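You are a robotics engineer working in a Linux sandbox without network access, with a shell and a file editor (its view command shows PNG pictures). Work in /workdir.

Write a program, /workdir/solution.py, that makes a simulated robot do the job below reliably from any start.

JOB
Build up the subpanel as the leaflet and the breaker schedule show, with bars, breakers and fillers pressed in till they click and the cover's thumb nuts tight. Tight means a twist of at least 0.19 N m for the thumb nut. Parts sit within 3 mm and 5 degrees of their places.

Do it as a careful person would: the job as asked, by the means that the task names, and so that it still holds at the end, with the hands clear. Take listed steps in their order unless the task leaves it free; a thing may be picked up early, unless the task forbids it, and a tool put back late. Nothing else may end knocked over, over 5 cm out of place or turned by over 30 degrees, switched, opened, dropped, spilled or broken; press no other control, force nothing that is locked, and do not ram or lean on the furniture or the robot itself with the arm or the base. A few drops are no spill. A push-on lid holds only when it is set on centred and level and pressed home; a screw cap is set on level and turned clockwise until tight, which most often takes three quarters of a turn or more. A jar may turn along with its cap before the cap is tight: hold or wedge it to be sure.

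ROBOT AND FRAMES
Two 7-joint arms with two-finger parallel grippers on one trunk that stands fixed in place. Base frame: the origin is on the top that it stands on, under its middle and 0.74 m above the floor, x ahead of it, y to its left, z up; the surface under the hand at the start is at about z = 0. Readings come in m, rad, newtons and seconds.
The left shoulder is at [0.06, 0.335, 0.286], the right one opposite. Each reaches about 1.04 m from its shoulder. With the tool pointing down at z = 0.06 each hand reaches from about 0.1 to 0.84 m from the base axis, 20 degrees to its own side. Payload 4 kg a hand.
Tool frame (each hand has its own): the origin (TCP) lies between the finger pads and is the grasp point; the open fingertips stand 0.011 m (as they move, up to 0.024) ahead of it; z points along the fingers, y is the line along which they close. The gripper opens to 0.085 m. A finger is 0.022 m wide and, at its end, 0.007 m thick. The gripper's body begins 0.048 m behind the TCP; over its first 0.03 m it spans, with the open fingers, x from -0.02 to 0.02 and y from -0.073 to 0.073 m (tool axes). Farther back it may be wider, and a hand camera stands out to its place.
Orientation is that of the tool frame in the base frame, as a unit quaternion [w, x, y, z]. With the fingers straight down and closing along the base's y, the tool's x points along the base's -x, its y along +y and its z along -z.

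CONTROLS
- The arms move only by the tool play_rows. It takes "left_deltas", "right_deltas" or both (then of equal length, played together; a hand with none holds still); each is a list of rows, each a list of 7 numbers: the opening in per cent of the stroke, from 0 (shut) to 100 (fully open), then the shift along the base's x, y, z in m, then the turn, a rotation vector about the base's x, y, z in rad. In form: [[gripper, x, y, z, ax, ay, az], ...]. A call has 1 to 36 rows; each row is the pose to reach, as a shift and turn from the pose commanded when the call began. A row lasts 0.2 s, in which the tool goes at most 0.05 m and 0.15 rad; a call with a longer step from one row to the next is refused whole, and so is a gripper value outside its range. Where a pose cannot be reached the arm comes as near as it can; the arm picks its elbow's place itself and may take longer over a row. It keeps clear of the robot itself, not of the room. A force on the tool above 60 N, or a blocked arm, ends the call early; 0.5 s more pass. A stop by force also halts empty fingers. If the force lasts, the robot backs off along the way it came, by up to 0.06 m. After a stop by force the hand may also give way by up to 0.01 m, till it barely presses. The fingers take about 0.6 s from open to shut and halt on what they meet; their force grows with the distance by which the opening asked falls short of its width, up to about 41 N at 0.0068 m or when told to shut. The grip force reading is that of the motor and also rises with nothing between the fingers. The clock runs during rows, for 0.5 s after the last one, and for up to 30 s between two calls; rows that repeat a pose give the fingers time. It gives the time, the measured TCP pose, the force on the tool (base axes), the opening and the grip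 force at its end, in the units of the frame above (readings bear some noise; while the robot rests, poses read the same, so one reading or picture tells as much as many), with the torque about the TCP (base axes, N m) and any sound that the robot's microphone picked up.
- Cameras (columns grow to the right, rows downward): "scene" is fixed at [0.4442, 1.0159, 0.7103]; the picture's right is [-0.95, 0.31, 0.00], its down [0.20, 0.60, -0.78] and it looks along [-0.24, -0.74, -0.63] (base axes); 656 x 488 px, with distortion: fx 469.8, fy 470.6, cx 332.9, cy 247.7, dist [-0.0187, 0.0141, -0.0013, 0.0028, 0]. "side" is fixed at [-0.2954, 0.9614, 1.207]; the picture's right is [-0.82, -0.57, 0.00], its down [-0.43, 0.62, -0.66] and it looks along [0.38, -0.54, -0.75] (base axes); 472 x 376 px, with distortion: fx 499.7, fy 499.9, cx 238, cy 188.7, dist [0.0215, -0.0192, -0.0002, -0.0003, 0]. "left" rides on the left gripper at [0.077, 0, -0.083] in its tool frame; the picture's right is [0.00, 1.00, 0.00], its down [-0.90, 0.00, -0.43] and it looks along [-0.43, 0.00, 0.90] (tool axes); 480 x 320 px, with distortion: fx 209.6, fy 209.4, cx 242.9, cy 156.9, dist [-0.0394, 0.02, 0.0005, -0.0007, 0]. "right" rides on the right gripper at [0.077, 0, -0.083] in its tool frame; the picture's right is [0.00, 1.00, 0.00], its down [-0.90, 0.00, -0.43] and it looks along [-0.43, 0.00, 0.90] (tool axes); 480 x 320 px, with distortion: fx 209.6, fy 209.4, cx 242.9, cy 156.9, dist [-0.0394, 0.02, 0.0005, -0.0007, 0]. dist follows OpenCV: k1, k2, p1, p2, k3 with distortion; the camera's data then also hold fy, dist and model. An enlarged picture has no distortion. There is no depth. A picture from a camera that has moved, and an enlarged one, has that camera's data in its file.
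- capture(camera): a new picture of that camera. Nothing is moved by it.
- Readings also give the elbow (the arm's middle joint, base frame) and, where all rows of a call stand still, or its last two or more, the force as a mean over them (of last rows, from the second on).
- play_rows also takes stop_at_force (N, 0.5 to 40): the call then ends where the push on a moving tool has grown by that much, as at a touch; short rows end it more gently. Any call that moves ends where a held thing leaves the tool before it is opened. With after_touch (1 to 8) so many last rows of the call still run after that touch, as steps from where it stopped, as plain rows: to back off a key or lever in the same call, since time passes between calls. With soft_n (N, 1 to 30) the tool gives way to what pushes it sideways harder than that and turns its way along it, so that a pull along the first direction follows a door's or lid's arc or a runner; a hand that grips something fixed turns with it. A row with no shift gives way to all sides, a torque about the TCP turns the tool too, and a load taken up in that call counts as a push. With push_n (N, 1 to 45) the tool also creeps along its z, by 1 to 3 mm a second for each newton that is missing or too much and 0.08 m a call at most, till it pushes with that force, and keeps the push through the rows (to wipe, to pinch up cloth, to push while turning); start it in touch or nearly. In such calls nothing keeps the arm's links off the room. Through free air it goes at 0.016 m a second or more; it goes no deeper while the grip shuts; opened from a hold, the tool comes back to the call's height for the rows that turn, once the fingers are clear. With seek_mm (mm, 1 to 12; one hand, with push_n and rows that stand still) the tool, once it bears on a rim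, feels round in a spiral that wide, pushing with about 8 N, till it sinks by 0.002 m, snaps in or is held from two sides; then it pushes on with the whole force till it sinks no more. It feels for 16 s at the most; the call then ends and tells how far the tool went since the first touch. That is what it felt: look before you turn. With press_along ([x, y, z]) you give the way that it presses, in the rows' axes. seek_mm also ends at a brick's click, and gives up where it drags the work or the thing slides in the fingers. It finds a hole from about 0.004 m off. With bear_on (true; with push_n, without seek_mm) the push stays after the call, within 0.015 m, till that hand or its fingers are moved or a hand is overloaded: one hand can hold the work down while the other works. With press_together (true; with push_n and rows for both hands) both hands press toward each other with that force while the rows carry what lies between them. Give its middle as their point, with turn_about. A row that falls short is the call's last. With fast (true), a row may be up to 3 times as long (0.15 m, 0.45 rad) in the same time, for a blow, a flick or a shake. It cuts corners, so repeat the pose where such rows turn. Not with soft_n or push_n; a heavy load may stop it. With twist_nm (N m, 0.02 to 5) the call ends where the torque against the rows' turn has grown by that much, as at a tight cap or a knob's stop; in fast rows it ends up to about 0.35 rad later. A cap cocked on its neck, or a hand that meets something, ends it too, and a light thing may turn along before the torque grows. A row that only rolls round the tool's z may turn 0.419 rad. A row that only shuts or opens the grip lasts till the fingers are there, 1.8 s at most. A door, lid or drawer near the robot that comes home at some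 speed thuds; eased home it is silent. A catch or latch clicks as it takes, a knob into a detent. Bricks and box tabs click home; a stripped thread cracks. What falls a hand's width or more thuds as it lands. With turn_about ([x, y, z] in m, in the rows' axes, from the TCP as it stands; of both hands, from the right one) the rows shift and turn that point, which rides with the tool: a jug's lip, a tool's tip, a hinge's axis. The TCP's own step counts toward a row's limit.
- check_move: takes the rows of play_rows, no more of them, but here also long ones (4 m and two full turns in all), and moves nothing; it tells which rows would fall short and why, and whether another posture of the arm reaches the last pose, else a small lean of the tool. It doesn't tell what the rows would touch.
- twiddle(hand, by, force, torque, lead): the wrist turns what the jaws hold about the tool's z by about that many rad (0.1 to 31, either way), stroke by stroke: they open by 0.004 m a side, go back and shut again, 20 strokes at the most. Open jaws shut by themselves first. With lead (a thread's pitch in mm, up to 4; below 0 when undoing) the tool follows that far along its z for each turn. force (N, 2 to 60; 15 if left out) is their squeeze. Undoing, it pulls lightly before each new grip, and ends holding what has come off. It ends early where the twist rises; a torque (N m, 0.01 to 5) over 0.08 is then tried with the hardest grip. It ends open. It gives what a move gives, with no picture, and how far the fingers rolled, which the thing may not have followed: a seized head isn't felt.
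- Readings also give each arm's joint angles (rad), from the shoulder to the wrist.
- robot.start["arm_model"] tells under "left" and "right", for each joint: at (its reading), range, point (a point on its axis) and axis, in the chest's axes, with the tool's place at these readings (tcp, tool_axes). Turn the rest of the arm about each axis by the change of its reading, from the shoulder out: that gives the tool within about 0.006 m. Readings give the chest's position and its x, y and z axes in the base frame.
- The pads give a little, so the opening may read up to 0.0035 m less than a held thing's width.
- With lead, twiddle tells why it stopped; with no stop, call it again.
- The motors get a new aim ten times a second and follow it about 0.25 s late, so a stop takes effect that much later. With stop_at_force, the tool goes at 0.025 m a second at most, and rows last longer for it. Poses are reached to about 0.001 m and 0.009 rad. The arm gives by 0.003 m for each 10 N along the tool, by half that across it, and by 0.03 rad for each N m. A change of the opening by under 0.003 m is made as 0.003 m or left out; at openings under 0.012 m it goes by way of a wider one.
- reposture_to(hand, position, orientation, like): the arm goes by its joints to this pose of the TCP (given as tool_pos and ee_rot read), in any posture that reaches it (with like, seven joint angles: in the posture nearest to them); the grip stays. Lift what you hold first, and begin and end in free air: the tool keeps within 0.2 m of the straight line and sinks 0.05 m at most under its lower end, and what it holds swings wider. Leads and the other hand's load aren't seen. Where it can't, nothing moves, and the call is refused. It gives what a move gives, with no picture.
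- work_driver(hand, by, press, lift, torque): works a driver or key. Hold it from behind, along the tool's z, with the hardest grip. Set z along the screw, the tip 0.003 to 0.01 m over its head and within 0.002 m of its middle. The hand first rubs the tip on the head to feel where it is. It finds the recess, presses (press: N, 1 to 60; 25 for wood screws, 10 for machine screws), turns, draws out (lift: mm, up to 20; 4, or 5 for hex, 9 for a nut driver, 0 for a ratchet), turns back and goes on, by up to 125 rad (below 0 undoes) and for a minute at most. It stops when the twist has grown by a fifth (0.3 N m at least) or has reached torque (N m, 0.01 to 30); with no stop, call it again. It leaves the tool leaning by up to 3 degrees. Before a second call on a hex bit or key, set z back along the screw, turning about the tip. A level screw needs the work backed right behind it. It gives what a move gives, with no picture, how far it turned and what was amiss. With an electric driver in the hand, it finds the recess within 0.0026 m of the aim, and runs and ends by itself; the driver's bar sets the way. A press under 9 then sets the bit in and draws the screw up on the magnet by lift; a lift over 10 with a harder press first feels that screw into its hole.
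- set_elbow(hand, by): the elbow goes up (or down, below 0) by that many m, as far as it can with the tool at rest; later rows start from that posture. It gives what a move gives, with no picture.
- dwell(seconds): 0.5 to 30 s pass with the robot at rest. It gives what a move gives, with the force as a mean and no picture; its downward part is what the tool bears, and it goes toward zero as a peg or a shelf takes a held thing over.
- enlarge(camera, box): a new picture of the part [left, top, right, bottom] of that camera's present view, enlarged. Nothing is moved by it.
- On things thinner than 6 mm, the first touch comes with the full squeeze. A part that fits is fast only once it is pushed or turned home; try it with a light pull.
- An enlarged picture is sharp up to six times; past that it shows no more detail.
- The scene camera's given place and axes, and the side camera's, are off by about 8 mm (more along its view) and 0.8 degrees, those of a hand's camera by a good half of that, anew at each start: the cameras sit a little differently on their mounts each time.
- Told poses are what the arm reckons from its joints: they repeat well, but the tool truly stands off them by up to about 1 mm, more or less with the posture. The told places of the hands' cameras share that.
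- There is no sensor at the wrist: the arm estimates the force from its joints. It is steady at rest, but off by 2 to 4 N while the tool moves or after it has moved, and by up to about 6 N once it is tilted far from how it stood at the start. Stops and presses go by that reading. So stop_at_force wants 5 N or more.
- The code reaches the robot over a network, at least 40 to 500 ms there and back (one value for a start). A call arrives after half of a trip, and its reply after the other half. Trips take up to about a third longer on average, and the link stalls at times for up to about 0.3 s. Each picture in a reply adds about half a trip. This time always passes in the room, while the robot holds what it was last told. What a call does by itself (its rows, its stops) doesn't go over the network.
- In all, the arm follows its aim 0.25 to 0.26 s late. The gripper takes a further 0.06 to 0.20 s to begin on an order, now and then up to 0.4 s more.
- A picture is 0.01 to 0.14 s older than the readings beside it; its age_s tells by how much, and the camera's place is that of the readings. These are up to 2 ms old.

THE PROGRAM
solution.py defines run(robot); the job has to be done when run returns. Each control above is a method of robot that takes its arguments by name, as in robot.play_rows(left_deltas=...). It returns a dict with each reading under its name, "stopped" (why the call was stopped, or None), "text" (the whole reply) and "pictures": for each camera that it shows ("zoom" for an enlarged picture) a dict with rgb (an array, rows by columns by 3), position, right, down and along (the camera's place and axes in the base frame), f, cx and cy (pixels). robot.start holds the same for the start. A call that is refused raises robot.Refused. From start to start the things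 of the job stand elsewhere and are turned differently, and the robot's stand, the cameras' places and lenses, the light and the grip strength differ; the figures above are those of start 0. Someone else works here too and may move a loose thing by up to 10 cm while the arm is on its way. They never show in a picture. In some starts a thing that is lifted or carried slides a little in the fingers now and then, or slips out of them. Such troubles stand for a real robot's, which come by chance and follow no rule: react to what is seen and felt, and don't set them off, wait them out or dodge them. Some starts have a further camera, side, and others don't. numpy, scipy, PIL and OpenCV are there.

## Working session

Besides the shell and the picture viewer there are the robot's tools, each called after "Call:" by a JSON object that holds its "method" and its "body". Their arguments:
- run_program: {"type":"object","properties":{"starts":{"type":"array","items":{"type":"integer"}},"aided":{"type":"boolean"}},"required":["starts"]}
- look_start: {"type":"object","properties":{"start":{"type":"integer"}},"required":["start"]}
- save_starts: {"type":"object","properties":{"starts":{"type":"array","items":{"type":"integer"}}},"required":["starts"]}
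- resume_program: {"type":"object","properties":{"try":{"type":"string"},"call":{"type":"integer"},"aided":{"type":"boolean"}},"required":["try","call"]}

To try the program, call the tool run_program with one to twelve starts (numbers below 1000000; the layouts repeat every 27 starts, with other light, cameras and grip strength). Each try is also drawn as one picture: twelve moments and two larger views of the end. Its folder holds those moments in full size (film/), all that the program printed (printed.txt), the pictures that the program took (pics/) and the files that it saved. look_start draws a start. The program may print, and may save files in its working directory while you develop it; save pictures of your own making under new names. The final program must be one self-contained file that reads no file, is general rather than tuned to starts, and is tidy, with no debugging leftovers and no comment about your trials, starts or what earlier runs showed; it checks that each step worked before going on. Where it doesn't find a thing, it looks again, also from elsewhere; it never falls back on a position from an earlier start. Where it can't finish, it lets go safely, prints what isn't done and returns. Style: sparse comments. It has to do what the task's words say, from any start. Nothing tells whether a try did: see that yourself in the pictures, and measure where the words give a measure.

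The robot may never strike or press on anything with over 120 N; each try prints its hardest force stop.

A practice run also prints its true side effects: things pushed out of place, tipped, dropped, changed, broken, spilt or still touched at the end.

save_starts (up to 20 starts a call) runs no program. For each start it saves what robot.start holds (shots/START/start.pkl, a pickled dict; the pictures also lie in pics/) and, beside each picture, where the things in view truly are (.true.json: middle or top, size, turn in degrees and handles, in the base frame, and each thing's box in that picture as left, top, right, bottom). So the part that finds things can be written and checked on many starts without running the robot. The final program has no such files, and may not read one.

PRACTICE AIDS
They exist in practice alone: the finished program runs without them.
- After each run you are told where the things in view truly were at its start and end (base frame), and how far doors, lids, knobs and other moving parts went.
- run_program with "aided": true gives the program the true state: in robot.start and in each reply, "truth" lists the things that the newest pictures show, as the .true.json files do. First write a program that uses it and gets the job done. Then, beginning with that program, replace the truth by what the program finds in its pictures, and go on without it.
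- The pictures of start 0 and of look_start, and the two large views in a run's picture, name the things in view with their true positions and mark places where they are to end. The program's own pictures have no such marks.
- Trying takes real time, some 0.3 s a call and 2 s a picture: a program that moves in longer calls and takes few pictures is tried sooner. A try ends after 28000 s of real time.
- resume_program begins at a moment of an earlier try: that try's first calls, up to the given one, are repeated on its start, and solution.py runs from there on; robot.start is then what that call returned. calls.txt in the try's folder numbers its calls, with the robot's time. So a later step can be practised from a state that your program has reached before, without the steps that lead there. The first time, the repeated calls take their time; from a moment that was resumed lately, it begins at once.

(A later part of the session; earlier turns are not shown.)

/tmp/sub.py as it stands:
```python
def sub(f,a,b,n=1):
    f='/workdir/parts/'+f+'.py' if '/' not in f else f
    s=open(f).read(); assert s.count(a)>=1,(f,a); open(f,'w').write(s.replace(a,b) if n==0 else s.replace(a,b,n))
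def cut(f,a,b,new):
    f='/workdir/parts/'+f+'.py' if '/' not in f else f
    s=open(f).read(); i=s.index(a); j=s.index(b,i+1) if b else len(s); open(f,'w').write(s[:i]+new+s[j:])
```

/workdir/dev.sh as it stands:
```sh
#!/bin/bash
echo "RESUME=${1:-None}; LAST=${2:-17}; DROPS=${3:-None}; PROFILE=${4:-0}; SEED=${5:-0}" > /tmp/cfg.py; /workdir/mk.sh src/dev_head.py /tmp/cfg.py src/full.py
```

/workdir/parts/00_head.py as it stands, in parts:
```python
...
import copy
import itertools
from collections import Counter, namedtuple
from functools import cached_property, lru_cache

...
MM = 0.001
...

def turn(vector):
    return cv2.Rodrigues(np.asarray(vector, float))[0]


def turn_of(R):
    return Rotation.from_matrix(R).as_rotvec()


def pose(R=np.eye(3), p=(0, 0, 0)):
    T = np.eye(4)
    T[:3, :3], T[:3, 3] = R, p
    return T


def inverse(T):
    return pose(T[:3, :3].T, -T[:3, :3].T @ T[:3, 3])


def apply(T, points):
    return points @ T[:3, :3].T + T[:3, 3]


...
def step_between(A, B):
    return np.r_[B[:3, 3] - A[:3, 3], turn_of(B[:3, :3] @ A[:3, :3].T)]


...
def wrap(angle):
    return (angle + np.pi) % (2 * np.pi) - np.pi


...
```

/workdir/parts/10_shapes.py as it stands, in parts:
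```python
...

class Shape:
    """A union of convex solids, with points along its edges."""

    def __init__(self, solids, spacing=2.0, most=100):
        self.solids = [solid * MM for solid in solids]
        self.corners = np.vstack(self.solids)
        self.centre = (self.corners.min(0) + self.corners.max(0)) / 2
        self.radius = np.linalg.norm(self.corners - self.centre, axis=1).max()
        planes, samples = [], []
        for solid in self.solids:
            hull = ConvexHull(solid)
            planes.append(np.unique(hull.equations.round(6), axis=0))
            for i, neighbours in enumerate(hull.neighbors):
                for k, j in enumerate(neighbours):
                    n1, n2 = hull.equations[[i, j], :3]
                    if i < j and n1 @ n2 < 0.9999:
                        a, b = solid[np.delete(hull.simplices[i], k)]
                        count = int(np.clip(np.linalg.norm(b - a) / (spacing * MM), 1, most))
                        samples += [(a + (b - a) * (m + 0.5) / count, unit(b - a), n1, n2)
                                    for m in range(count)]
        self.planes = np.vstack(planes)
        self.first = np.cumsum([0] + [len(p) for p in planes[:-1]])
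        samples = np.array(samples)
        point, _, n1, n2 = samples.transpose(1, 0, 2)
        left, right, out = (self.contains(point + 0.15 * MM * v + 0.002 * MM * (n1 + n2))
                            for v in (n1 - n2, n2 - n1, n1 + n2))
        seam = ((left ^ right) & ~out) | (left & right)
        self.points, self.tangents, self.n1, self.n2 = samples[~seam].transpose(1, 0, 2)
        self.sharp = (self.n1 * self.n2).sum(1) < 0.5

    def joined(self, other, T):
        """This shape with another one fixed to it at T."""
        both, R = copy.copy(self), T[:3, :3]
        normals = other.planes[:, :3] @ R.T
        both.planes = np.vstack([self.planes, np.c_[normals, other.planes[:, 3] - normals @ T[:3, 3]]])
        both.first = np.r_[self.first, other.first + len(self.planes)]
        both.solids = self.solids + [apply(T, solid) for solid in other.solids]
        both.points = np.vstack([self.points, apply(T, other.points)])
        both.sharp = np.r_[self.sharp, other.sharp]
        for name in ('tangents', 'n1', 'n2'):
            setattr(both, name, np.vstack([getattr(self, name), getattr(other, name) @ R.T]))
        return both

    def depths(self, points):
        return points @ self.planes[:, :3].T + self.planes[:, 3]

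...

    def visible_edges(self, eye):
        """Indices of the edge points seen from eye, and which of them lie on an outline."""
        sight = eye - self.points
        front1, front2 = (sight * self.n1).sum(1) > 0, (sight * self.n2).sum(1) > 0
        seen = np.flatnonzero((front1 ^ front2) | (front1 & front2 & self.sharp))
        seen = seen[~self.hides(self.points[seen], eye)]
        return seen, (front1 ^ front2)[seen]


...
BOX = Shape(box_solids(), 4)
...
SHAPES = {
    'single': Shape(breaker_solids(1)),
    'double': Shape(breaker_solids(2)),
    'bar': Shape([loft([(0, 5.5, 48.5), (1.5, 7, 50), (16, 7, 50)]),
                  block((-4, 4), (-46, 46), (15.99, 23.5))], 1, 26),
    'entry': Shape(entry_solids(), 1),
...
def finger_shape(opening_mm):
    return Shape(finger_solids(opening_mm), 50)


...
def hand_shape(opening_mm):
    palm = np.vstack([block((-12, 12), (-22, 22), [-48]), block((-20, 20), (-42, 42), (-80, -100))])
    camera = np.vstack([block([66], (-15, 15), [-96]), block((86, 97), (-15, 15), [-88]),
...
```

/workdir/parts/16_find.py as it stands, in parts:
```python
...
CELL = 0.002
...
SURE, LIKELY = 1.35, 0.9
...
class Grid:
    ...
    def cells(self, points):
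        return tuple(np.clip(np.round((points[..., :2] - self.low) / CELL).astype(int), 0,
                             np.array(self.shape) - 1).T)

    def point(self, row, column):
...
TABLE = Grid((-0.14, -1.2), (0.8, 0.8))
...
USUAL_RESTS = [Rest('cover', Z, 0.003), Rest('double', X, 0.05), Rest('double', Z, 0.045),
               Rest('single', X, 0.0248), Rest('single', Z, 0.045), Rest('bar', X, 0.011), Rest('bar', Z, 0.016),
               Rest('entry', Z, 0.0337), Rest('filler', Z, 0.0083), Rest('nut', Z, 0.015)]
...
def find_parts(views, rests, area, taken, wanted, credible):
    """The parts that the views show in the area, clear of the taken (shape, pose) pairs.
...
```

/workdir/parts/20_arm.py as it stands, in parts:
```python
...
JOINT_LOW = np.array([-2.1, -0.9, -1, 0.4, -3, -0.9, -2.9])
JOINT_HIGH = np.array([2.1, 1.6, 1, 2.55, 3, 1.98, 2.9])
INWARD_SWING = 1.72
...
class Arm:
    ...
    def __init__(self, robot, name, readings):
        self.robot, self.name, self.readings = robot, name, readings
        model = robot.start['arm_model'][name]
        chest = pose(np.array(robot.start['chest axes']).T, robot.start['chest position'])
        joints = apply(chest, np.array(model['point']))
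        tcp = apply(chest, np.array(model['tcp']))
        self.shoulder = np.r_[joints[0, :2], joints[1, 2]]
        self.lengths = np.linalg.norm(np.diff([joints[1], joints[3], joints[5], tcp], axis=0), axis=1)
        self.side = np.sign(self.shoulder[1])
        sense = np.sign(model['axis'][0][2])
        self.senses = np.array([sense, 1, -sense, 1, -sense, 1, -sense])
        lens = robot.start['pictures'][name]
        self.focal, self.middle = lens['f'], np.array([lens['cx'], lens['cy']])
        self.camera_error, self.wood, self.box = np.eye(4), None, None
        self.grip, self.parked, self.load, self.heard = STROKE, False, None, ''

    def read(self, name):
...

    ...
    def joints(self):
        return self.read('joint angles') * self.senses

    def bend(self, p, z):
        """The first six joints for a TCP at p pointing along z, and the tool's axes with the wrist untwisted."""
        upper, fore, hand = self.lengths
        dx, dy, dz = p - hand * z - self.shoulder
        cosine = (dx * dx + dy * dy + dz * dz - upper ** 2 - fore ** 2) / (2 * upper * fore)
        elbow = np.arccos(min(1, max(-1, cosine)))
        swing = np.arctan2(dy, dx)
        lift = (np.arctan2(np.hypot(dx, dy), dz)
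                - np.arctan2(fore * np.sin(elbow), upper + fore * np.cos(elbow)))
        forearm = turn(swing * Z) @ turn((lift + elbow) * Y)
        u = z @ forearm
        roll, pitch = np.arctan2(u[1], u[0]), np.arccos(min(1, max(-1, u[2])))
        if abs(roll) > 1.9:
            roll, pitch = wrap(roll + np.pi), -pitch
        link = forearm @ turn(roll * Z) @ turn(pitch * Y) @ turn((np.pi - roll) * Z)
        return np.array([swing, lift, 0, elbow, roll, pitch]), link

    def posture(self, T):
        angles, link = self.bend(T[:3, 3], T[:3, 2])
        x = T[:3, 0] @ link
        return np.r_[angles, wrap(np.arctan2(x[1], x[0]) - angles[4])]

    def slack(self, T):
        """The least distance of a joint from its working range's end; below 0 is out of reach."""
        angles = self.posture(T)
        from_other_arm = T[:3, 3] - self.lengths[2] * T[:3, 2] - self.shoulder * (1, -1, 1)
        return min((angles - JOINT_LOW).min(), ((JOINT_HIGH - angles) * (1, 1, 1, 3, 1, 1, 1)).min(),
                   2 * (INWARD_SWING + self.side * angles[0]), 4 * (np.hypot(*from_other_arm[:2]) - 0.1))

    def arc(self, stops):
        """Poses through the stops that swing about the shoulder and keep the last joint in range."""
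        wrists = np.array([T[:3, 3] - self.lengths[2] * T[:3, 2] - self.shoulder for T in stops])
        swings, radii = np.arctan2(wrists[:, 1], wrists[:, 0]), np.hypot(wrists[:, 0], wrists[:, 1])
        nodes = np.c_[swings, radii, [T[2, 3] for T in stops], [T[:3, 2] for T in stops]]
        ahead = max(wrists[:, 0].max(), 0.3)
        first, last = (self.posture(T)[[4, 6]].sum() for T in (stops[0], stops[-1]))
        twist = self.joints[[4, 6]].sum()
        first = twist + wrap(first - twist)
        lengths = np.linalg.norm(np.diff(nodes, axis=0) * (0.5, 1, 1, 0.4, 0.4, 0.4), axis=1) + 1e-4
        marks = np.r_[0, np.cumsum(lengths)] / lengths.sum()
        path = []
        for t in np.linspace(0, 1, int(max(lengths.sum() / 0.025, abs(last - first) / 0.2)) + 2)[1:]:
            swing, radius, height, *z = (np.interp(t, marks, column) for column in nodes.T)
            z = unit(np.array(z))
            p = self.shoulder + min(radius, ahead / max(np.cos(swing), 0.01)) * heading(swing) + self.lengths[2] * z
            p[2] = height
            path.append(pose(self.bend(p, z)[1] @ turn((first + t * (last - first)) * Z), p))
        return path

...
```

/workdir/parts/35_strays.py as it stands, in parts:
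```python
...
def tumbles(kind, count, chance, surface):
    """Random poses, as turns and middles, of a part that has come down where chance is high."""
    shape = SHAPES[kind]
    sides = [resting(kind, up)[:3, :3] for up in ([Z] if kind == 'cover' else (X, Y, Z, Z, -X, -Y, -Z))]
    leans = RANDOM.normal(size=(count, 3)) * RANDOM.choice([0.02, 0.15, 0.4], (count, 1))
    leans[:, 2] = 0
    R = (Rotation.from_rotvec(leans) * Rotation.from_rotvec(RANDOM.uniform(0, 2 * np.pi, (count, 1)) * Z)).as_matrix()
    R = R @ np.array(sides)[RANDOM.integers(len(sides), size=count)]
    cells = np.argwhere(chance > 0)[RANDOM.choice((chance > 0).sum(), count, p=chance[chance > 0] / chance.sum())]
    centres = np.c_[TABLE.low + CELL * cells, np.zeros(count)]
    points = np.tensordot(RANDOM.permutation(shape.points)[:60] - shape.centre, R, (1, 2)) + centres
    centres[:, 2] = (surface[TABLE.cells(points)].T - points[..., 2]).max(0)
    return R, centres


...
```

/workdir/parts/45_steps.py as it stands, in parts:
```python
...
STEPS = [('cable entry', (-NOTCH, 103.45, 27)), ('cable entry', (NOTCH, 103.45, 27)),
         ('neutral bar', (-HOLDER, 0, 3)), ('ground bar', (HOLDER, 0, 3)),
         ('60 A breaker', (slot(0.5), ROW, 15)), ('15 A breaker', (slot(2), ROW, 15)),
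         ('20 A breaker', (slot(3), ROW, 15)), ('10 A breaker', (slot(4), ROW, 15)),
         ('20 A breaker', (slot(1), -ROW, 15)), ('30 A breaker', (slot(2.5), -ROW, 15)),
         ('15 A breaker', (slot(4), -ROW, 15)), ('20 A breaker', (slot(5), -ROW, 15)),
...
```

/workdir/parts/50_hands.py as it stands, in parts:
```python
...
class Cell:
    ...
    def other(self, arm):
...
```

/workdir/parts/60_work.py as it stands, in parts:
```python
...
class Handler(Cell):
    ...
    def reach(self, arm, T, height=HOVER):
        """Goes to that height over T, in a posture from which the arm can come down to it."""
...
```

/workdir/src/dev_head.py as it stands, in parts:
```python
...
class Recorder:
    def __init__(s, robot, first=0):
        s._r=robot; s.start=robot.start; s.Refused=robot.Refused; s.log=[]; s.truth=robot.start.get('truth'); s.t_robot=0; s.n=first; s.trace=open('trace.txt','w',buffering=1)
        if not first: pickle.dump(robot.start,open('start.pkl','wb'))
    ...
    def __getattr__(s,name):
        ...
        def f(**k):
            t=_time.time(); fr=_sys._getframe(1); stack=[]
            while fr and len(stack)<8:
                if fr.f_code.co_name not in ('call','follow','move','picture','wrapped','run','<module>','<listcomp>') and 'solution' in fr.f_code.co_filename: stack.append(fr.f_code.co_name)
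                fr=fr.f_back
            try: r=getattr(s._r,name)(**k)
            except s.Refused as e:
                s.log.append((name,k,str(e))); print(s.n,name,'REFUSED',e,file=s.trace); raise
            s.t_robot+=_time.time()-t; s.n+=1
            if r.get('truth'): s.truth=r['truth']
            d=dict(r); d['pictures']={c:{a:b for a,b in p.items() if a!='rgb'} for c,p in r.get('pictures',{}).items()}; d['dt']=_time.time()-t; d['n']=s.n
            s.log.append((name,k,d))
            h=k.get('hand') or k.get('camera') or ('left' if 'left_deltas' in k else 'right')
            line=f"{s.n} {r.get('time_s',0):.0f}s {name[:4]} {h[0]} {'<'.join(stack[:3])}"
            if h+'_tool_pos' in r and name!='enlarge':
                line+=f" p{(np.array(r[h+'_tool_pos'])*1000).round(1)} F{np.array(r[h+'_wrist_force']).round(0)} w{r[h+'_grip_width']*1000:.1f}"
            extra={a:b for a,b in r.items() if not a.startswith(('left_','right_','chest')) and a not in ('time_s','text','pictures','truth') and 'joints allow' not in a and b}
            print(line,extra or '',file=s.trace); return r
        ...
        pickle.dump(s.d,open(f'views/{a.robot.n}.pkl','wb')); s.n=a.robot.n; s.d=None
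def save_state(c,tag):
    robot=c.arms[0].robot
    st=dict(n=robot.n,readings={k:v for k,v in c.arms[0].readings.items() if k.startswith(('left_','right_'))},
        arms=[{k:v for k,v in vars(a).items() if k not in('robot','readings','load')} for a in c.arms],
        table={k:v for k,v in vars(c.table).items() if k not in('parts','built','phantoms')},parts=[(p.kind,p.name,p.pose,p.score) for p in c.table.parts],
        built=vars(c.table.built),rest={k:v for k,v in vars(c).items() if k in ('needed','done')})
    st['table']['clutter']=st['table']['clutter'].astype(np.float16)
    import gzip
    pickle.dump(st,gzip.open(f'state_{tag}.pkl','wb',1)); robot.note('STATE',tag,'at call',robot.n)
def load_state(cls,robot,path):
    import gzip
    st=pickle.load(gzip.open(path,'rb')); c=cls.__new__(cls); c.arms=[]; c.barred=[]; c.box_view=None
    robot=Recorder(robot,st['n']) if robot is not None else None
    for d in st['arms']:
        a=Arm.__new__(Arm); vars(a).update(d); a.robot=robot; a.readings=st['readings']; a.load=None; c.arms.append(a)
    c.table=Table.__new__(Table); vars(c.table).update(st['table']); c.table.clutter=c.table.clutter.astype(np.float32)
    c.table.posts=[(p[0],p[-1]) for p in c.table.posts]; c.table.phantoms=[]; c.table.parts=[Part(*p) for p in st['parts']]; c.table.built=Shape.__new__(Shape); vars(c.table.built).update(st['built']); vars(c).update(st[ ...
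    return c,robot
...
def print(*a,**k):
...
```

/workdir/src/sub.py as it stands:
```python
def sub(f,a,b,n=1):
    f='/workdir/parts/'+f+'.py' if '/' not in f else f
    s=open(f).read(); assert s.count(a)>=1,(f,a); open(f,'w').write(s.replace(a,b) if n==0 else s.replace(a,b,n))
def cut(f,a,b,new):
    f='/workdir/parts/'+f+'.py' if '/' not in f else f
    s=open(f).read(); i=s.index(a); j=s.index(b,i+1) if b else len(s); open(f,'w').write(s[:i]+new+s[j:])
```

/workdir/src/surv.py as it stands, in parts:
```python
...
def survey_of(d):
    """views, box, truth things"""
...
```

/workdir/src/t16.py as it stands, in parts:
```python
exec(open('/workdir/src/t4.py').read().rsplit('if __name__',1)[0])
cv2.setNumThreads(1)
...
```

```bash
cd /workdir; ls runs | tail -3; grep "fallen\|STEP\|choose\|PRINT\|real\|cpu\|SPY" runs/025_start31/trace.txt | awk '!(/choose/ && seen[$0]++>1)' | sed 's/np.float64//g; s/array//; s/  */ /g' | cut -c1-200 | head -120
```

```text
023_start46
024_start35
025_start31
 STEP 4 60 A breaker
 choose ('60 A breaker', ([ 0.32, -0.71, 0.02]), 'set down', 'right')
 choose ('60 A breaker', ([ 0.22, -0.74, 0.03]), 'set down', 'right')
 choose ('60 A breaker', ([ 0.34, -0.72, 0.04]), 'seat', 'right')
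 PRINT Trouble with the 60 A breaker: the 60 A breaker DROPPED
 fallen 60 A breaker 21s [58.67 39.28 55.96] up [-0. 0. 1.] support 0.66 true-est [ 0.1 -0.4 1.5] z0.056 tilt 0 yaw -121.0
 choose ('60 A breaker', ([ 0.36, -0.59, 0.05]), 'seat', 'right')
 STEP 5 15 A breaker
 choose ('15 A breaker', ([ 0.41, -0.92, 0.01]), 'set down', 'right')
 choose ('15 A breaker', ([ 0.22, -0.74, 0.04]), 'seat', 'right')
 PRINT Trouble with the 15 A breaker: the 15 A breaker DROPPED
 fallen 15 A breaker 20s [75.2 13.46 37.13] up [-0.99 -0.03 0.15] support 0.70 true-est [0.9 0.2 1.3] z0.037 tilt 81 yaw -90.0
 choose ('15 A breaker', ([ 0.33, -0.6 , 0.04]), 'set down', 'right')
 choose ('15 A breaker', ([ 0.22, -0.74, 0.01]), 'set down', 'right')
 choose ('15 A breaker', ([ 0.34, -0.72, 0.04]), 'seat', 'right')
 STEP 6 20 A breaker
 choose ('20 A breaker', ([ 0.48, -0.55, 0.01]), 'set down', 'right')
 choose ('20 A breaker', ([ 0.22, -0.74, 0.01]), 'set down', 'right')
 choose ('20 A breaker', ([ 0.34, -0.72, 0.04]), 'seat', 'right')
 PRINT Trouble with the 20 A breaker: the 20 A breaker DROPPED
 fallen 20 A breaker 18s [ 54.46 -11.36 33.22] up [1. 0. 0.01] support 0.73 true-est [ 0.8 -0.4 0.3] z0.032 tilt 90 yaw 33.0
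 choose ('20 A breaker', ([ 0.31, -0.58, 0.03]), 'set down', 'right')
 choose ('20 A breaker', ([ 0.22, -0.74, 0.01]), 'set down', 'right')
 choose ('20 A breaker', ([ 0.34, -0.72, 0.04]), 'seat', 'right')
 STEP 7 10 A breaker
 choose ('10 A breaker', ([ 0.6 , -0.88, 0.01]), 'set down', 'right')
 choose ('10 A breaker', ([ 0.22, -0.74, 0.01]), 'set down', 'right')
 choose ('10 A breaker', ([ 0.34, -0.72, 0.04]), 'seat', 'right')
 PRINT Trouble with the 10 A breaker: the 10 A breaker DROPPED
 fallen 10 A breaker 19s not found
 fallen 10 A breaker 17s [53.94 55.66 50.9 ] up [0.68 0.09 0.72] support 0.72 true-est [ 0.7 -0.2 0.6] z0.05 tilt 43 yaw -104.0
 choose ('10 A breaker', ([ 0.38, -0.58, 0.05]), 'set down', 'right')
 PRINT Trouble with the 10 A breaker: the fingers missed the 10 A breaker
 fallen 10 A breaker 18s [54.05 55.8 50.93] up [0.69 0.1 0.72] support 0.68 true-est [ 0.6 -0.1 0.6] z0.05 tilt 44 yaw -104.0
 choose ('10 A breaker', ([ 0.38, -0.58, 0.05]), 'set down', 'right')
 choose ('10 A breaker', ([ 0.22, -0.74, 0.04]), 'seat', 'right')
 STEP 8 20 A breaker
 choose ('20 A breaker', ([ 0.04, -0.67, 0.01]), 'set down', 'right')
 PRINT Trouble with the 20 A breaker: the 20 A breaker DROPPED
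 fallen 20 A breaker 22s [64.32 -9.88 55.48] up [ 0.01 -0.14 0.99] support 0.66 true-est [0.3 0.4 1. ] z0.055 tilt 8 yaw -92.0
 choose ('20 A breaker', ([ 0.31, -0.59, 0.05]), 'seat', 'right')
 STEP 9 30 A breaker
 choose ('30 A breaker', ([ 0.49, -0.81, 0.04]), 'seat', 'right')
 PRINT Trouble with the 30 A breaker: the 30 A breaker DROPPED
 fallen 30 A breaker 20s [88.86 36.59 65.31] up [ 0. -0.97 0.24] support 0.62 true-est [ 0.7 -0.2 1.1] z0.065 tilt 76 yaw 0.0
 choose ('30 A breaker', ([ 0.36, -0.62, 0.06]), 'set down', 'right')
 choose ('30 A breaker', ([ 0.22, -0.74, 0.04]), 'seat', 'right')
 STEP 10 15 A breaker
 choose ('15 A breaker', ([ 0.06, -0.89, 0.01]), 'set down', 'right')
 choose ('15 A breaker', ([ 0.15, -0.7 , 0.01]), 'set down', 'right')
 choose ('15 A breaker', ([ 0.41, -0.72, 0.04]), 'seat', 'right')
 PRINT Trouble with the 15 A breaker: the 15 A breaker DROPPED
 fallen 15 A breaker 18s [ 55.8 -41.64 54.36] up [-0.54 -0.84 0.01] support 0.60 true-est [ 0. -0. 1.1] z0.054 tilt 90 yaw -81.0
 choose ('15 A breaker', ([ 0.28, -0.59, 0.05]), 'set down', 'right')
 choose ('15 A breaker', ([ 0.12, -0.65, 0.04]), 'set down', 'right')
 choose ('15 A breaker', ([ 0.41, -0.72, 0.04]), 'seat', 'right')
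 STEP 11 20 A breaker
 choose ('20 A breaker', ([ 0.21, -0.86, 0.01]), 'set down', 'right')
 choose ('20 A breaker', ([ 0.22, -0.82, 0.04]), 'seat', 'right')
 PRINT Trouble with the 20 A breaker: the 20 A breaker DROPPED
 fallen 20 A breaker 21s [63.21 46.46 58.42] up [-0.04 -1. -0.03] support 0.61 true-est [0.9 0.1 1.1] z0.058 tilt 92 yaw 90.0
 choose ('20 A breaker', ([ 0.37, -0.59, 0.06]), 'set down', 'right')
 choose ('20 A breaker', ([ 0.12, -0.65, 0.04]), 'set down', 'right')
 choose ('20 A breaker', ([ 0.22, -0.82, 0.04]), 'seat', 'right')
 STEP 12 cover
 choose ('cover', ([ 0.37, -0.22, 0.02]), 'seat', 'right')
 PRINT Trouble with the cover: the cover DROPPED
 fallen cover 21s not found
 fallen cover 21s [-171.87 53.93 56.56] up [0.03 0.36 0.93] support 0.80 true-est [0.1 0. 1.3] z0.056 tilt 21 yaw 172.0
 choose ('cover', ([ 0.37, -0.36, 0.06]), 'seat', 'right')
 STEP 13 filler
 choose ('filler', ([ 0.47, -0.65, 0.01]), 'seat', 'right')
 PRINT Trouble with the filler: the filler DROPPED
 fallen filler 18s [64.54 39.48 56.33] up [ 0.1 -0.01 -1. ] support 0.57 true-est [ 57.9 -31.5 21.1] z0.076 tilt 0 yaw -163.0
 choose ('thumb nut', ([ 0.38, -0.81, 0.01]), 'set down', 'right')
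 choose ('thumb nut', ([ 0.12, -0.65, 0.01]), 'set down', 'right')
 choose ('thumb nut', ([ 0.12, -0.65, 0.01]), 'set down', 'right')
 PRINT Trouble with the filler: the filler does not get nearer to its seat
 PRINT Trouble with the filler: the filler does not get nearer to its seat
 PRINT Trouble with the filler: the filler does not get nearer to its seat
 PRINT Trouble with the filler: the filler does not get nearer to its seat
 PRINT Trouble with the filler: the filler does not get nearer to its seat
 STEP 14 filler
 choose ('filler', ([ 0.31, -0.8 , 0.01]), 'seat', 'right')
 PRINT Trouble with the filler: the filler DROPPED
 fallen filler 14s [51.64 -1.62 76.27] up [0.01 0.01 1. ] support 0.53 true-est [0. 0.7 1.2] z0.076 tilt 0 yaw 5.0
 choose ('filler', ([ 0.32, -0.58, 0.07]), 'seat', 'right')
 STEP 15 thumb nut
 choose ('thumb nut', ([ 0.12, -0.65, 0.01]), 'seat', 'right')
 PRINT Trouble with the thumb nut: the thumb nut DROPPED
 fallen thumb nut 16s [ 34.12 -97.81 69.56] up [0.1 0.01 0.99] support 0.56 true-est [1.3 0.4 3.9] z0.072 tilt 180 yaw -140.0
 choose ('thumb nut', ([ 0.22, -0.56, 0.07]), 'seat', 'right')
 STEP 16 thumb nut
 choose ('thumb nut', ([ 0.3 , -0.9 , 0.01]), 'seat', 'right')
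 PRINT Trouble with the thumb nut: the thumb nut DROPPED
 choose no thumb nut is seen
 PRINT Trouble with the thumb nut: no thumb nut is seen
 choose no thumb nut is seen
 PRINT Trouble with the thumb nut: no thumb nut is seen
 PRINT Trouble with the thumb nut: no thumb nut is seen
 PRINT Trouble with the thumb nut: no thumb nut is seen
 PRINT Trouble with the thumb nut: no thumb nut is seen
 PRINT The subpanel is built up.
 cpu 4448
 real 6606 2178
```

```bash
cd /workdir; python3 -c "
import pstats; pstats.Stats('runs/025_start31/prof.bin').sort_stats('cumtime').print_stats(48)" | sed 's/\/[^ ]*\///' | cut -c1-130 | tail -52
```

```text
   ncalls  tottime  percall  cumtime  percall filename:lineno(function)
        1    0.000    0.000 6605.989 6605.989 solution.py:1921(run)
       13    0.000    0.000 6604.773  508.059 solution.py:2073(step)
       13    0.000    0.000 6604.769  508.059 solution.py:2059(step)
       13    0.004    0.000 6604.373  508.029 solution.py:1905(install)
       35    0.008    0.000 4383.556  125.244 solution.py:1869(bring)
  321/298    0.015    0.000 4294.160   14.410 solution.py:1995(wrapped)
       97    0.041    0.000 2601.278   26.817 solution.py:1844(choose)
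      725   20.822    0.029 2470.579    3.408 solution.py:1269(holds)
      281    0.309    0.001 2450.313    8.720 solution.py:1364(set_aside)
   612930   12.807    0.000 2194.440    0.004 solution.py:1253(snug_ease)
       35    0.005    0.000 2181.697   62.334 solution.py:1894(find_again)
     1721    0.366    0.000 2179.344    1.266 solution.py:1949(f)
     1721    0.072    0.000 2177.605    1.265 robot_link.py:63(call)
     1721    0.340    0.000 2175.609    1.264 robot_link.py:45(_answer)
    11667    0.160    0.000 2169.954    0.186 robot_link.py:21(nap)
    11667 2169.703    0.186 2169.703    0.186 {built-in method select.select}
      362    0.008    0.000 2098.051    5.796 solution.py:1373(next_move)
     1208    0.029    0.000 1945.069    1.610 solution.py:799(call)
      963    0.028    0.000 1671.084    1.735 solution.py:1411(move)
      963    0.040    0.000 1670.933    1.735 solution.py:837(follow)
       14    0.003    0.000 1591.894  113.707 solution.py:1539(look_around)
  1334960   26.478    0.000 1461.014    0.001 solution.py:1240(ease)
       27    0.016    0.001 1395.172   51.673 solution.py:1524(take_stock)
       27    0.221    0.008 1384.995   51.296 solution.py:662(find_parts)
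    11617    0.798    0.000 1336.348    0.115 solution.py:622(confirm)
    12856   84.388    0.007 1073.008    0.083 solution.py:386(fit)
  1899151   76.005    0.000 1044.746    0.001 solution.py:772(slack)
      329    0.015    0.000 1036.101    3.149 solution.py:1443(travel)
  1901304   37.749    0.000  937.364    0.000 solution.py:767(posture)
       92    0.025    0.000  927.795   10.085 solution.py:1648(pick)
   260742  165.137    0.001  825.089    0.003 solution.py:1009(admits)
  1905651  233.456    0.000  806.596    0.000 solution.py:750(bend)
   375272  323.105    0.001  707.842    0.002 solution.py:154(hides)
      173    0.008    0.000  654.677    3.784 solution.py:1594(reach)
    75964    4.405    0.000  650.825    0.009 solution.py:357(open_edges)
 10350346   26.099    0.000  606.155    0.000 solution.py:34(turn)
 10350346  570.415    0.000  570.415    0.000 {Rodrigues}
       67    0.013    0.000  531.182    7.928 solution.py:1677(set_down)
       13    0.007    0.001  514.882   39.606 solution.py:1557(search_box)
    76540   11.457    0.000  514.360    0.007 solution.py:350(in_sight)
       15    0.011    0.001  487.690   32.513 solution.py:1568(search)
  1302871  463.091    0.000  463.091    0.000 {method 'reduceat' of 'numpy.ufunc' objects}
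   558559   14.446    0.000  413.154    0.001 solution.py:151(contains)
    11617   11.384    0.001  372.449    0.032 solution.py:454(outline_match)
      262    0.003    0.000  357.291    1.364 solution.py:1600(feel)
       80    0.003    0.000  335.597    4.195 solution.py:1466(view_from)
 11489002  320.113    0.000  320.113    0.000 {method 'reduce' of 'numpy.ufunc' objects}
       24    0.001    0.000  302.977   12.624 solution.py:1808(seat)
```

```bash
cd /workdir; cat > /tmp/b.py <<'E'
import numpy as np,timeit
from scipy.spatial.transform import Rotation
for P,S,n in ((60,10,400),(400,45,400),(400,45,60)):
    first=np.linspace(0,P,S,endpoint=False).astype(int)
    A=np.random.rand(n,P); B=A.T.copy(); B32=B.astype(np.float32); ends=np.r_[first[1:],P]
    def t(f): return '%.0f'%(min(timeit.repeat(f,number=50,repeat=3))/50*1e6)
    print(P,S,n,'ax1',t(lambda:np.maximum.reduceat(A,first,1)),'ax0',t(lambda:np.maximum.reduceat(B,first,0)),'ax0 f32',t(lambda:np.maximum.reduceat(B32,first,0)),'loop',t(lambda:[B32[a:b].max(0) for a,b in zip(first,ends)]),'where',t(lambda:np.where(A<.5,A,0)),'pad',t(lambda:B32[:P//S*S].reshape(S,-1,n).max(1)))
R=Rotation.random().as_matrix()
print(t(lambda:Rotation.from_matrix(R).as_rotvec()),t(lambda:np.cross(R[0],R[1])),t(lambda:np.linalg.norm(R[0],axis=-1,keepdims=True)),t(lambda:np.r_[R[0],1]),t(lambda:np.eye(4)))
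E
OMP_NUM_THREADS=1 python3 /tmp/b.py; python3 -c "
import sys; sys.path.insert(0,'/workdir')
exec(open('/workdir/src/offline.py').read())
print({k:(len(s.points),len(s.planes),len(s.solids)) for k,s in {**SHAPES,'box':BOX,'hand':hand_shape(49),'fing':finger_shape(49)}.items()})"; cat src/t11.py | head -40; python3 -c "
import pstats; pstats.Stats('runs/025_start31/prof.bin').sort_stats('tottime').print_stats(22)" | sed 's/\/[^ ]*\///' | cut -c1-130 | tail -24
```

```text
60 10 400 ax1 261 ax0 269 ax0 f32 263 loop 57 where 190 pad 16
400 45 400 ax1 1030 ax0 1688 ax0 f32 1379 loop 293 where 1434 pad 80
400 45 60 ax1 154 ax0 184 ax0 f32 184 loop 246 where 188 pad 43
171 58 7 11 3
{'single': (904, 36, 4), 'double': (1384, 46, 5), 'bar': (462, 16, 2), 'entry': (800, 24, 3), 'filler': (884, 22, 3), 'nut': (816, 102, 3), 'cover': (1720, 114, 9), 'box': (2826, 208, 32), 'hand': (1185, 129, 15), 'fing': (122, 88, 10)}
exec(open('/workdir/src/surv.py').read())
need=Counter(n for n,_ in STEPS)
for d in sys.argv[1:]:
    V,box,tr=survey_of(d); out=d.split('/')[-1]; tb=cell_of(d).table
    t0=time.time(); P=find_parts(V,USUAL_RESTS,True,[(BOX,box)],need,lambda p:True); t0=time.time()-t0
    bad=[(p.name,p.centre.round(2)) for p in P if tr and p.kind!='nut' and min(np.linalg.norm(t['centre']-p.centre) for t in tr)>0.005]
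    t1=time.time(); F=find_parts(V,USUAL_RESTS+ODD_RESTS,tb.area,[(BOX,box)]+[(p.shape,p.pose) for p in P],Counter(['cable entry','filler']),lambda p:True)
    print(out,'%.0fs %.0fs'%(t0,time.time()-t1),'miss',dict(need-Counter(p.name for p in P)),bad,'low',[(p.kind[:2],float(round(p.score,2))) for p in sorted(P,key=lambda p:p.score)[:3]],'false',[(p.kind[:2],float(round(p.score,2)),*(p.centre[:2]*100).round().astype(int).tolist()) for p in sorted(F,key=lambda p:-p.score)[:3]],flush=True)
    11667 2169.703    0.186 2169.703    0.186 {built-in method select.select}
 10350346  570.415    0.000  570.415    0.000 {Rodrigues}
  1302871  463.091    0.000  463.091    0.000 {method 'reduceat' of 'numpy.ufunc' objects}
   375272  323.105    0.001  707.842    0.002 solution.py:154(hides)
 11489002  320.113    0.000  320.113    0.000 {method 'reduce' of 'numpy.ufunc' objects}
   930715  289.885    0.000  289.885    0.000 solution.py:148(depths)
  1905651  233.456    0.000  806.596    0.000 solution.py:750(bend)
  4946568  194.758    0.000  194.758    0.000 solution.py:52(apply)
   260742  165.137    0.001  825.089    0.003 solution.py:1009(admits)
   176257  118.464    0.001  269.432    0.002 solution.py:368(nearest_edges)
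  2765876  112.892    0.000  148.535    0.000 _index_tricks_impl.py:344(__getitem__)
    11088   86.811    0.008  141.832    0.013 solution.py:1046(edge_evidence)
    12856   84.388    0.007 1073.008    0.083 solution.py:386(fit)
  1899151   76.005    0.000 1044.746    0.001 solution.py:772(slack)
   572061   63.292    0.000   63.292    0.000 {remap}
   847110   58.112    0.000  146.024    0.000 solution.py:518(cells)
   375408   53.300    0.000  150.086    0.000 solution.py:38(turn_of)
  3003328   52.370    0.000  113.863    0.000 solution.py:48(inverse)
  1352803   49.694    0.000   60.930    0.000 _methods.py:98(_clip)
  4892425   45.625    0.000   61.989    0.000 _twodim_base_impl.py:176(eye)
   835323   38.846    0.000  240.557    0.000 solution.py:1025(clearance)
  1901304   37.749    0.000  937.364    0.000 solution.py:767(posture)
```

```bash
cd /workdir; python3 - <<'E'
exec(open('/workdir/src/sub.py').read())
sub('00_head','import itertools\n','import itertools\nimport math\n')
cut('00_head','def turn(vector)','def pose(','''def turn(vector):
    """The rotation matrix of a rotation vector."""
    x, y, z = map(float, vector)
    angle = math.hypot(x, y, z) + 1e-12
    s, c = math.sin(angle) / angle, (1 - math.cos(angle)) / angle ** 2
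    return np.array([[1 - c * (y * y + z * z), c * x * y - s * z, c * x * z + s * y],
                     [c * x * y + s * z, 1 - c * (x * x + z * z), c * y * z - s * x],
                     [c * x * z - s * y, c * y * z + s * x, 1 - c * (x * x + y * y)]])


def turn_of(R):
    if np.trace(R) < -0.99:
        return Rotation.from_matrix(R).as_rotvec()
    sine = np.array([R[2, 1] - R[1, 2], R[0, 2] - R[2, 0], R[1, 0] - R[0, 1]]) / 2
    size = math.hypot(*sine) + 1e-12
    return sine * math.atan2(size, (np.trace(R) - 1) / 2) / size


''')
sub('00_head','''    return np.r_[B[:3, 3] - A[:3, 3], turn_of(B[:3, :3] @ A[:3, :3].T)]''','''    return np.concatenate([B[:3, 3] - A[:3, 3], turn_of(B[:3, :3] @ A[:3, :3].T)])''')
cut('10_shapes','        planes, samples = [], []','            for i, neighbours','''        self.balls = np.array([ball(solid) for solid in self.solids])
        self.planes, samples = [], []
        for solid in self.solids:
            hull = ConvexHull(solid)
            self.planes.append(np.unique(hull.equations.round(6), axis=0))
''')
sub('10_shapes','''        self.planes = np.vstack(planes)
        self.first = np.cumsum([0] + [len(p) for p in planes[:-1]])
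''','')
sub('10_shapes','''        self.centre = (self.corners.min(0) + self.corners.max(0)) / 2
        self.radius = np.linalg.norm(self.corners - self.centre, axis=1).max()
''','''        self.centre, self.radius = ball(self.corners)[:3], ball(self.corners)[3]
''')
sub('10_shapes','class Shape:','''def ball(points):
    """Middle and radius of a ball round the points."""
    points = points.T.copy()
    middle = (points.min(1) + points.max(1)) / 2
    return np.append(middle, math.sqrt(((points - middle[:, None]) ** 2).sum(0).max()))


class Shape:''')
cut('10_shapes','        normals = other.planes','        both.points','''        both.planes = self.planes + [planes @ inverse(T) for planes in other.planes]
        both.solids = self.solids + [apply(T, solid) for solid in other.solids]
        both.balls = np.array([ball(solid) for solid in both.solids])
''')
cut('10_shapes','    def depths','    def visible_edges','''    def depths(self, points, eye=None):
        """For each solid near the points or their lines to eye: its faces, and how far outside them the points lie."""
        if len(points):
            around = ball(points)
            offsets, way = self.balls[:, :3] - around[:3], np.zeros(3) if eye is None else eye - around[:3]
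            offsets -= np.clip(offsets @ way / (way @ way + 1e-12), 0, 1)[:, None] * way
            columns = np.vstack([points.T, np.ones(len(points))])
            for k in np.flatnonzero(np.linalg.norm(offsets, axis=1) < self.balls[:, 3] + around[3] + 3 * MM):
                yield self.planes[k], self.planes[k] @ columns

    def contains(self, points, margin=0.0):
        inside = np.zeros(len(points), bool)
        for _, depth in self.depths(points):
            inside |= depth.max(0) < margin
        return inside

    def hides(self, points, eye, margin=-0.05 * MM):
        """Which points are hidden from eye by this shape, grown by margin."""
        hidden = np.zeros(len(points), bool)
        for planes, depth in self.depths(points, eye):
            eye_depth = planes[:, :3] @ eye + (planes[:, 3] - margin + 1e-12)
            meet, facing = (margin - depth) / eye_depth[:, None], eye_depth > 0
            hidden |= meet[~facing].max(0, initial=0) < meet[facing].min(0, initial=np.inf)
        return hidden

''')
cut('20_arm','    def bend(self','    def arc(self','''    def bend(self, p, z):
        """The first six joints for a TCP at p pointing along z, and the tool's axes with the wrist untwisted."""
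        upper, fore, hand = self.lengths
        dx, dy, dz = (p - hand * z - self.shoulder).tolist()
        cosine = (dx * dx + dy * dy + dz * dz - upper ** 2 - fore ** 2) / (2 * upper * fore)
        elbow = math.acos(min(1, max(-1, cosine)))
        swing = math.atan2(dy, dx)
        lift = (math.atan2(math.hypot(dx, dy), dz)
                - math.atan2(fore * math.sin(elbow), upper + fore * math.cos(elbow)))
        forearm = turn((0, 0, swing)) @ turn((0, lift + elbow, 0))
        u = (z @ forearm).tolist()
        roll, pitch = math.atan2(u[1], u[0]), math.acos(min(1, max(-1, u[2])))
        if abs(roll) > 1.9:
            roll, pitch = wrap(roll + np.pi), -pitch
        link = forearm @ turn((-pitch * math.sin(roll), pitch * math.cos(roll), 0)) * (-1, -1, 1)
        return [swing, lift, 0, elbow, roll, pitch], link

    def posture(self, T):
        angles, link = self.bend(T[:3, 3], T[:3, 2])
        x = T[:3, 0] @ link
        return np.array(angles + [wrap(math.atan2(x[1], x[0]) - angles[4])])

    def slack(self, T):
        """The least distance of a joint from its working range's end; below 0 is out of reach."""
        angles = self.posture(T)
        x, y, _ = T[:3, 3] - self.lengths[2] * T[:3, 2]
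        from_other_arm = math.hypot(x - self.shoulder[0], y + self.shoulder[1])
        return min(*(angles - JOINT_LOW).tolist(), *(JOINT_HIGH - angles).tolist(),
                   2 * (INWARD_SWING + self.side * angles[0]), 4 * (from_other_arm - 0.1))

''')
sub('20_arm','*(JOINT_HIGH - angles).tolist(),','*((JOINT_HIGH - angles) * (1, 1, 1, 3, 1, 1, 1)).tolist(),')
sub('20_arm','np.linalg.norm(np.diff([joints[1], joints[3], joints[5], tcp], axis=0), axis=1)','np.linalg.norm(np.diff([joints[1], joints[3], joints[5], tcp], axis=0), axis=1).tolist()')
sub('16_find','''        return tuple(np.clip(np.round((points[..., :2] - self.low) / CELL).astype(int), 0,
                             np.array(self.shape) - 1).T)
''','''        return tuple(np.minimum(np.maximum((points[..., k] - self.low[k]) / CELL + 0.5, 0), size - 1).astype(int)
                     for k, size in enumerate(self.shape))
''')
sub('35_strays','surface[TABLE.cells(points)].T -','surface[TABLE.cells(points)] -')
sub('00_head','''    return points @ T[:3, :3].T + T[:3, 3]''','''    return points @ T[:3, :3].T + T[:3, 3]''')
# old states: rebuild the built shape from its solids
sub('/workdir/src/dev_head.py',"vars(c.table.built).update(st['built']);","vars(c.table.built).update(st['built']); upgrade(c.table.built);")
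sub('/workdir/src/t4.py',"vars(c.table.built).update(st['built']);","vars(c.table.built).update(st['built']); upgrade(c.table.built);")
up='''def upgrade(s):
    if not isinstance(s.planes,list): s.planes=np.split(s.planes,s.first[1:]); s.balls=np.array([ball(x) for x in s.solids])
'''
open('/workdir/src/offline.py','a').write(up); sub('/workdir/src/dev_head.py','def save_state',up+'def save_state')
sub('/workdir/src/dev_head.py',"            t=_time.time(); fr=","            if _time.time()-s.t0>CAP: raise SystemExit('dev time cap')\n            t=_time.time(); fr=")
sub('/workdir/src/dev_head.py',"s._r=robot;","s._r=robot; s.t0=_time.time();")
E
sed -i 's/SEED=${5:-0}"/SEED=${5:-0}; CAP=${6:-2400}"/' dev.sh; ./mk.sh; export OMP_NUM_THREADS=1; cat > src/prof.py <<'E'
import cProfile,pstats,sys,runpy
n=int(sys.argv[1]); sys.argv=sys.argv[2:]
p=cProfile.Profile(); p.runcall(lambda: runpy.run_path(sys.argv[0],run_name='__main__'))
import io; s=io.StringIO(); pstats.Stats(p,stream=s).strip_dirs().sort_stats('cumtime').print_stats('^[0-9]',n); print('\n'.join(l[:100] for l in s.getvalue().split('\n')[6:] if l.strip()))
E
timeout 570 python3 src/prof.py 16 src/t4.py runs/023_start35 runs/023_start31; head -3 layouts.txt; timeout 300 python3 src/prof.py 24 src/t11.py $(head -1 layouts.txt | awk '{print $NF}')
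```

```text
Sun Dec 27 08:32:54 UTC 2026
35 [ 32. -28.] 15s ca:LdLs12 ca:Rs ne:Lps gr:RpdRs 60:R40dRs 15:RdRdRs 20:RdRs 10:RdRs 20:RdRs12 30:R60dRdLs 15:RdRs12 20:RdRs12 co:Ls fi:Rs fi:Rs th:LdLs th:Rs
31 [ 32. -53.] 11s ca:LdRs12 ca:LdRs12 ne:RpdRs10 gr:RpdRs10 60:RdRdRs 15:RdRs 20:RdRdRs 10:R60dRdRs 20:RdRdRs 30:Rs 15:RdRdRs 20:RdRs co:Rs fi:Rs fi:Rs th:Rs th:Rs
   ncalls  tottime  percall  cumtime  percall filename:lineno(function)
       63    0.002    0.000   26.643    0.423 70_build.py:115(choose)
       63    0.001    0.000   25.448    0.404 40_plan.py:253(next_move)
       73    0.001    0.000   16.009    0.219 40_plan.py:237(onward)
       36    0.000    0.000   11.652    0.324 40_plan.py:239(<lambda>)
       36    0.007    0.000   11.651    0.324 40_plan.py:189(by_table)
    28217    0.448    0.000   10.609    0.000 40_plan.py:120(ease)
       63    0.001    0.000    8.585    0.136 40_plan.py:103(seatings)
       63    0.068    0.001    8.584    0.136 40_plan.py:107(ways_in)
     3242    0.012    0.000    7.728    0.002 40_plan.py:91(ranked)
    13718    0.032    0.000    7.670    0.001 40_plan.py:92(<genexpr>)
       47    0.008    0.000    5.982    0.127 40_plan.py:178(set_upright)
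    44475    0.953    0.000    5.180    0.000 20_arm.py:79(slack)
       47    0.138    0.003    4.844    0.103 40_plan.py:149(holds)
       40    0.003    0.000    4.202    0.105 40_plan.py:217(by_hand)
    44475    0.404    0.000    4.096    0.000 20_arm.py:74(posture)
        7    0.001    0.000    4.090    0.584 40_plan.py:244(set_aside)
runs/011_start0 runs/021_start1 runs/019_start2 runs/011_start3 runs/012_start4 runs/012_start5 runs/019_start6 runs/012_start7 runs/012_start8 runs/012_start9 runs/012_start10 runs/019_start11 runs/019_start12 runs/012_start13
runs/020_start14 runs/020_start15 runs/020_start16 runs/020_start17 runs/021_start18 runs/021_start19 runs/020_start20 runs/020_start21 runs/021_start22 runs/021_start23 runs/021_start24 runs/021_start25 runs/021_start26
012_start13 16s 69s miss {} [] low [('fi', 1.53), ('do', 1.57), ('ba', 1.57)] false [('fi', 1.12, 24, 79), ('en', 0.99, 61, 58)]
   ncalls  tottime  percall  cumtime  percall filename:lineno(function)
        2    0.016    0.008   84.215   42.108 16_find.py:166(find_parts)
      819    0.079    0.000   63.901    0.078 16_find.py:126(confirm)
      819    5.916    0.007   50.419    0.062 15_view.py:115(fit)
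       14    0.532    0.038   20.176    1.441 16_find.py:102(candidates)
    12210    8.312    0.001   18.396    0.002 15_view.py:97(nearest_edges)
     5250    0.233    0.000   14.914    0.003 15_view.py:86(open_edges)
    26857    4.313    0.000   14.227    0.001 10_shapes.py:81(hides)
       14    5.140    0.367   12.789    0.913 16_find.py:61(best_matches)
      819    0.644    0.001   11.072    0.014 15_view.py:183(outline_match)
     5562    0.573    0.000    9.532    0.002 15_view.py:79(in_sight)
    99103    3.247    0.000    8.726    0.000 10_shapes.py:65(depths)
     5250    0.881    0.000    5.016    0.001 10_shapes.py:90(visible_edges)
    40361    0.457    0.000    4.997    0.000 15_view.py:11(sample)
      792    0.039    0.000    4.416    0.006 15_view.py:62(on_plane)
    44346    1.392    0.000    3.782    0.000 15_view.py:54(project)
    12210    0.463    0.000    3.410    0.000 15_view.py:92(normals)
    91409    1.309    0.000    3.030    0.000 00_head.py:59(inverse)
    26852    0.837    0.000    2.421    0.000 10_shapes.py:18(ball)
   143190    2.396    0.000    2.396    0.000 00_head.py:63(apply)
   108568    0.802    0.000    2.163    0.000 00_head.py:53(pose)
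    15606    0.399    0.000    1.868    0.000 15_view.py:58(shows)
     4026    0.201    0.000    1.487    0.000 16_find.py:45(resting)
        1    0.000    0.000    1.232    1.232 00_head.py:1(<module>)
    29634    0.287    0.000    1.205    0.000 00_head.py:81(unit)
```

```bash
cd /workdir; cat > src/t17.py <<'E'
exec(open('/workdir/src/surv.py').read())
cv2.setNumThreads(1)
need=Counter(n for n,_ in STEPS); _c=confirm; log=[]
def confirm(kind,*a):
    p=_c(kind,*a); log.append((kind,p.score)); return p
for d in sys.argv[1:]:
    V,box,tr=survey_of(d); log.clear()
    t0=time.time(); P=find_parts(V,USUAL_RESTS,True,[(BOX,box)],need,lambda p:True); t0=time.time()-t0
    fails=Counter(); worst=Counter()
    for k,s in log:
        if s>SURE: worst[k]=fails[k]
        else: fails[k]+=1
    print(d[-8:],'%.0fs'%t0,len(log),dict(+worst),'miss',dict(need-Counter(p.name for p in P)),[(p.kind,round(p.score,2)) for p in P if p.score<SURE],flush=True)
E
export OMP_NUM_THREADS=1; (timeout 570 python3 src/t17.py $(head -1 layouts.txt) > /tmp/o1 &  timeout 570 python3 src/t17.py $(tail -1 layouts.txt) > /tmp/o2; wait); cat /tmp/o1 /tmp/o2
```

```text
1_start0 21s 61 {'single': 4, 'entry': 8, 'bar': 8, 'nut': 24} miss {} []
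1_start1 64s 605 {'bar': 1} miss {} [('single', np.float64(1.32)), ('bar', np.float64(1.28))]
9_start2 19s 28 {'entry': 1, 'bar': 10} miss {} []
1_start3 82s 1060 {'single': 10, 'filler': 2, 'entry': 20, 'double': 2, 'bar': 4, 'nut': 5} miss {} [('double', np.float64(1.34)), ('single', np.float64(1.31)), ('single', np.float64(1.29)), ('bar', np.float64(1.25))]
2_start4 19s 43 {'filler': 2, 'single': 3, 'nut': 5, 'bar': 9, 'entry': 7} miss {} []
2_start5 22s 42 {'single': 1, 'entry': 7, 'bar': 9, 'double': 2, 'nut': 6} miss {} []
9_start6 54s 841 {'double': 2, 'bar': 3, 'entry': 183} miss {} [('bar', np.float64(1.32)), ('entry', np.float64(1.3)), ('single', np.float64(1.29))]
2_start7 33s 380 {'entry': 4, 'bar': 10, 'nut': 8} miss {} [('bar', np.float64(1.28))]
2_start8 24s 136 {'bar': 9, 'entry': 110} miss {} []
2_start9 80s 1062 {'single': 1, 'entry': 32, 'bar': 9, 'nut': 5, 'double': 5} miss {} [('double', np.float64(1.34)), ('bar', np.float64(1.34)), ('single', np.float64(1.3))]
_start10 25s 35 {'entry': 8, 'bar': 9, 'nut': 1} miss {} []
_start11 52s 417 {'entry': 30, 'bar': 1, 'nut': 2} miss {} [('bar', np.float64(1.25))]
_start12 16s 91 {'bar': 2, 'entry': 69, 'nut': 3} miss {} []
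_start13 13s 19 {'nut': 2} miss {} []
_start14 17s 28 {'entry': 2, 'bar': 7, 'nut': 2} miss {} []
_start15 25s 38 {'bar': 9, 'entry': 12} miss {} []
_start16 24s 69 {'bar': 8, 'single': 41, 'double': 1, 'entry': 2} miss {} []
_start17 15s 48 {'double': 1, 'entry': 23, 'bar': 7} miss {} []
_start18 69s 781 {'filler': 1, 'entry': 89, 'nut': 7} miss {} [('single', np.float64(1.32)), ('bar', np.float64(1.23)), ('bar', np.float64(1.23))]
_start19 45s 362 {'entry': 9, 'single': 81, 'nut': 1, 'bar': 40} miss {} [('single', np.float64(1.27))]
_start20 51s 759 {'entry': 53, 'single': 3, 'double': 1, 'bar': 12, 'nut': 17} miss {} [('single', np.float64(1.31)), ('bar', np.float64(1.3))]
_start21 44s 339 {'entry': 7, 'nut': 15, 'bar': 3} miss {'15 A breaker': 1} []
_start22 25s 38 {'double': 1, 'nut': 9, 'filler': 2, 'entry': 6, 'bar': 3} miss {} []
_start23 24s 60 {'single': 9, 'bar': 8, 'nut': 4, 'entry': 22} miss {} []
_start24 74s 833 {'bar': 7, 'entry': 4, 'nut': 17} miss {} [('bar', np.float64(1.31)), ('single', np.float64(1.3)), ('entry', np.float64(1.18))]
_start25 34s 349 {'single': 1, 'entry': 2, 'double': 2, 'nut': 9} miss {} [('bar', np.float64(1.18))]
_start26 14s 22 {'entry': 3, 'nut': 2} miss {} []
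```

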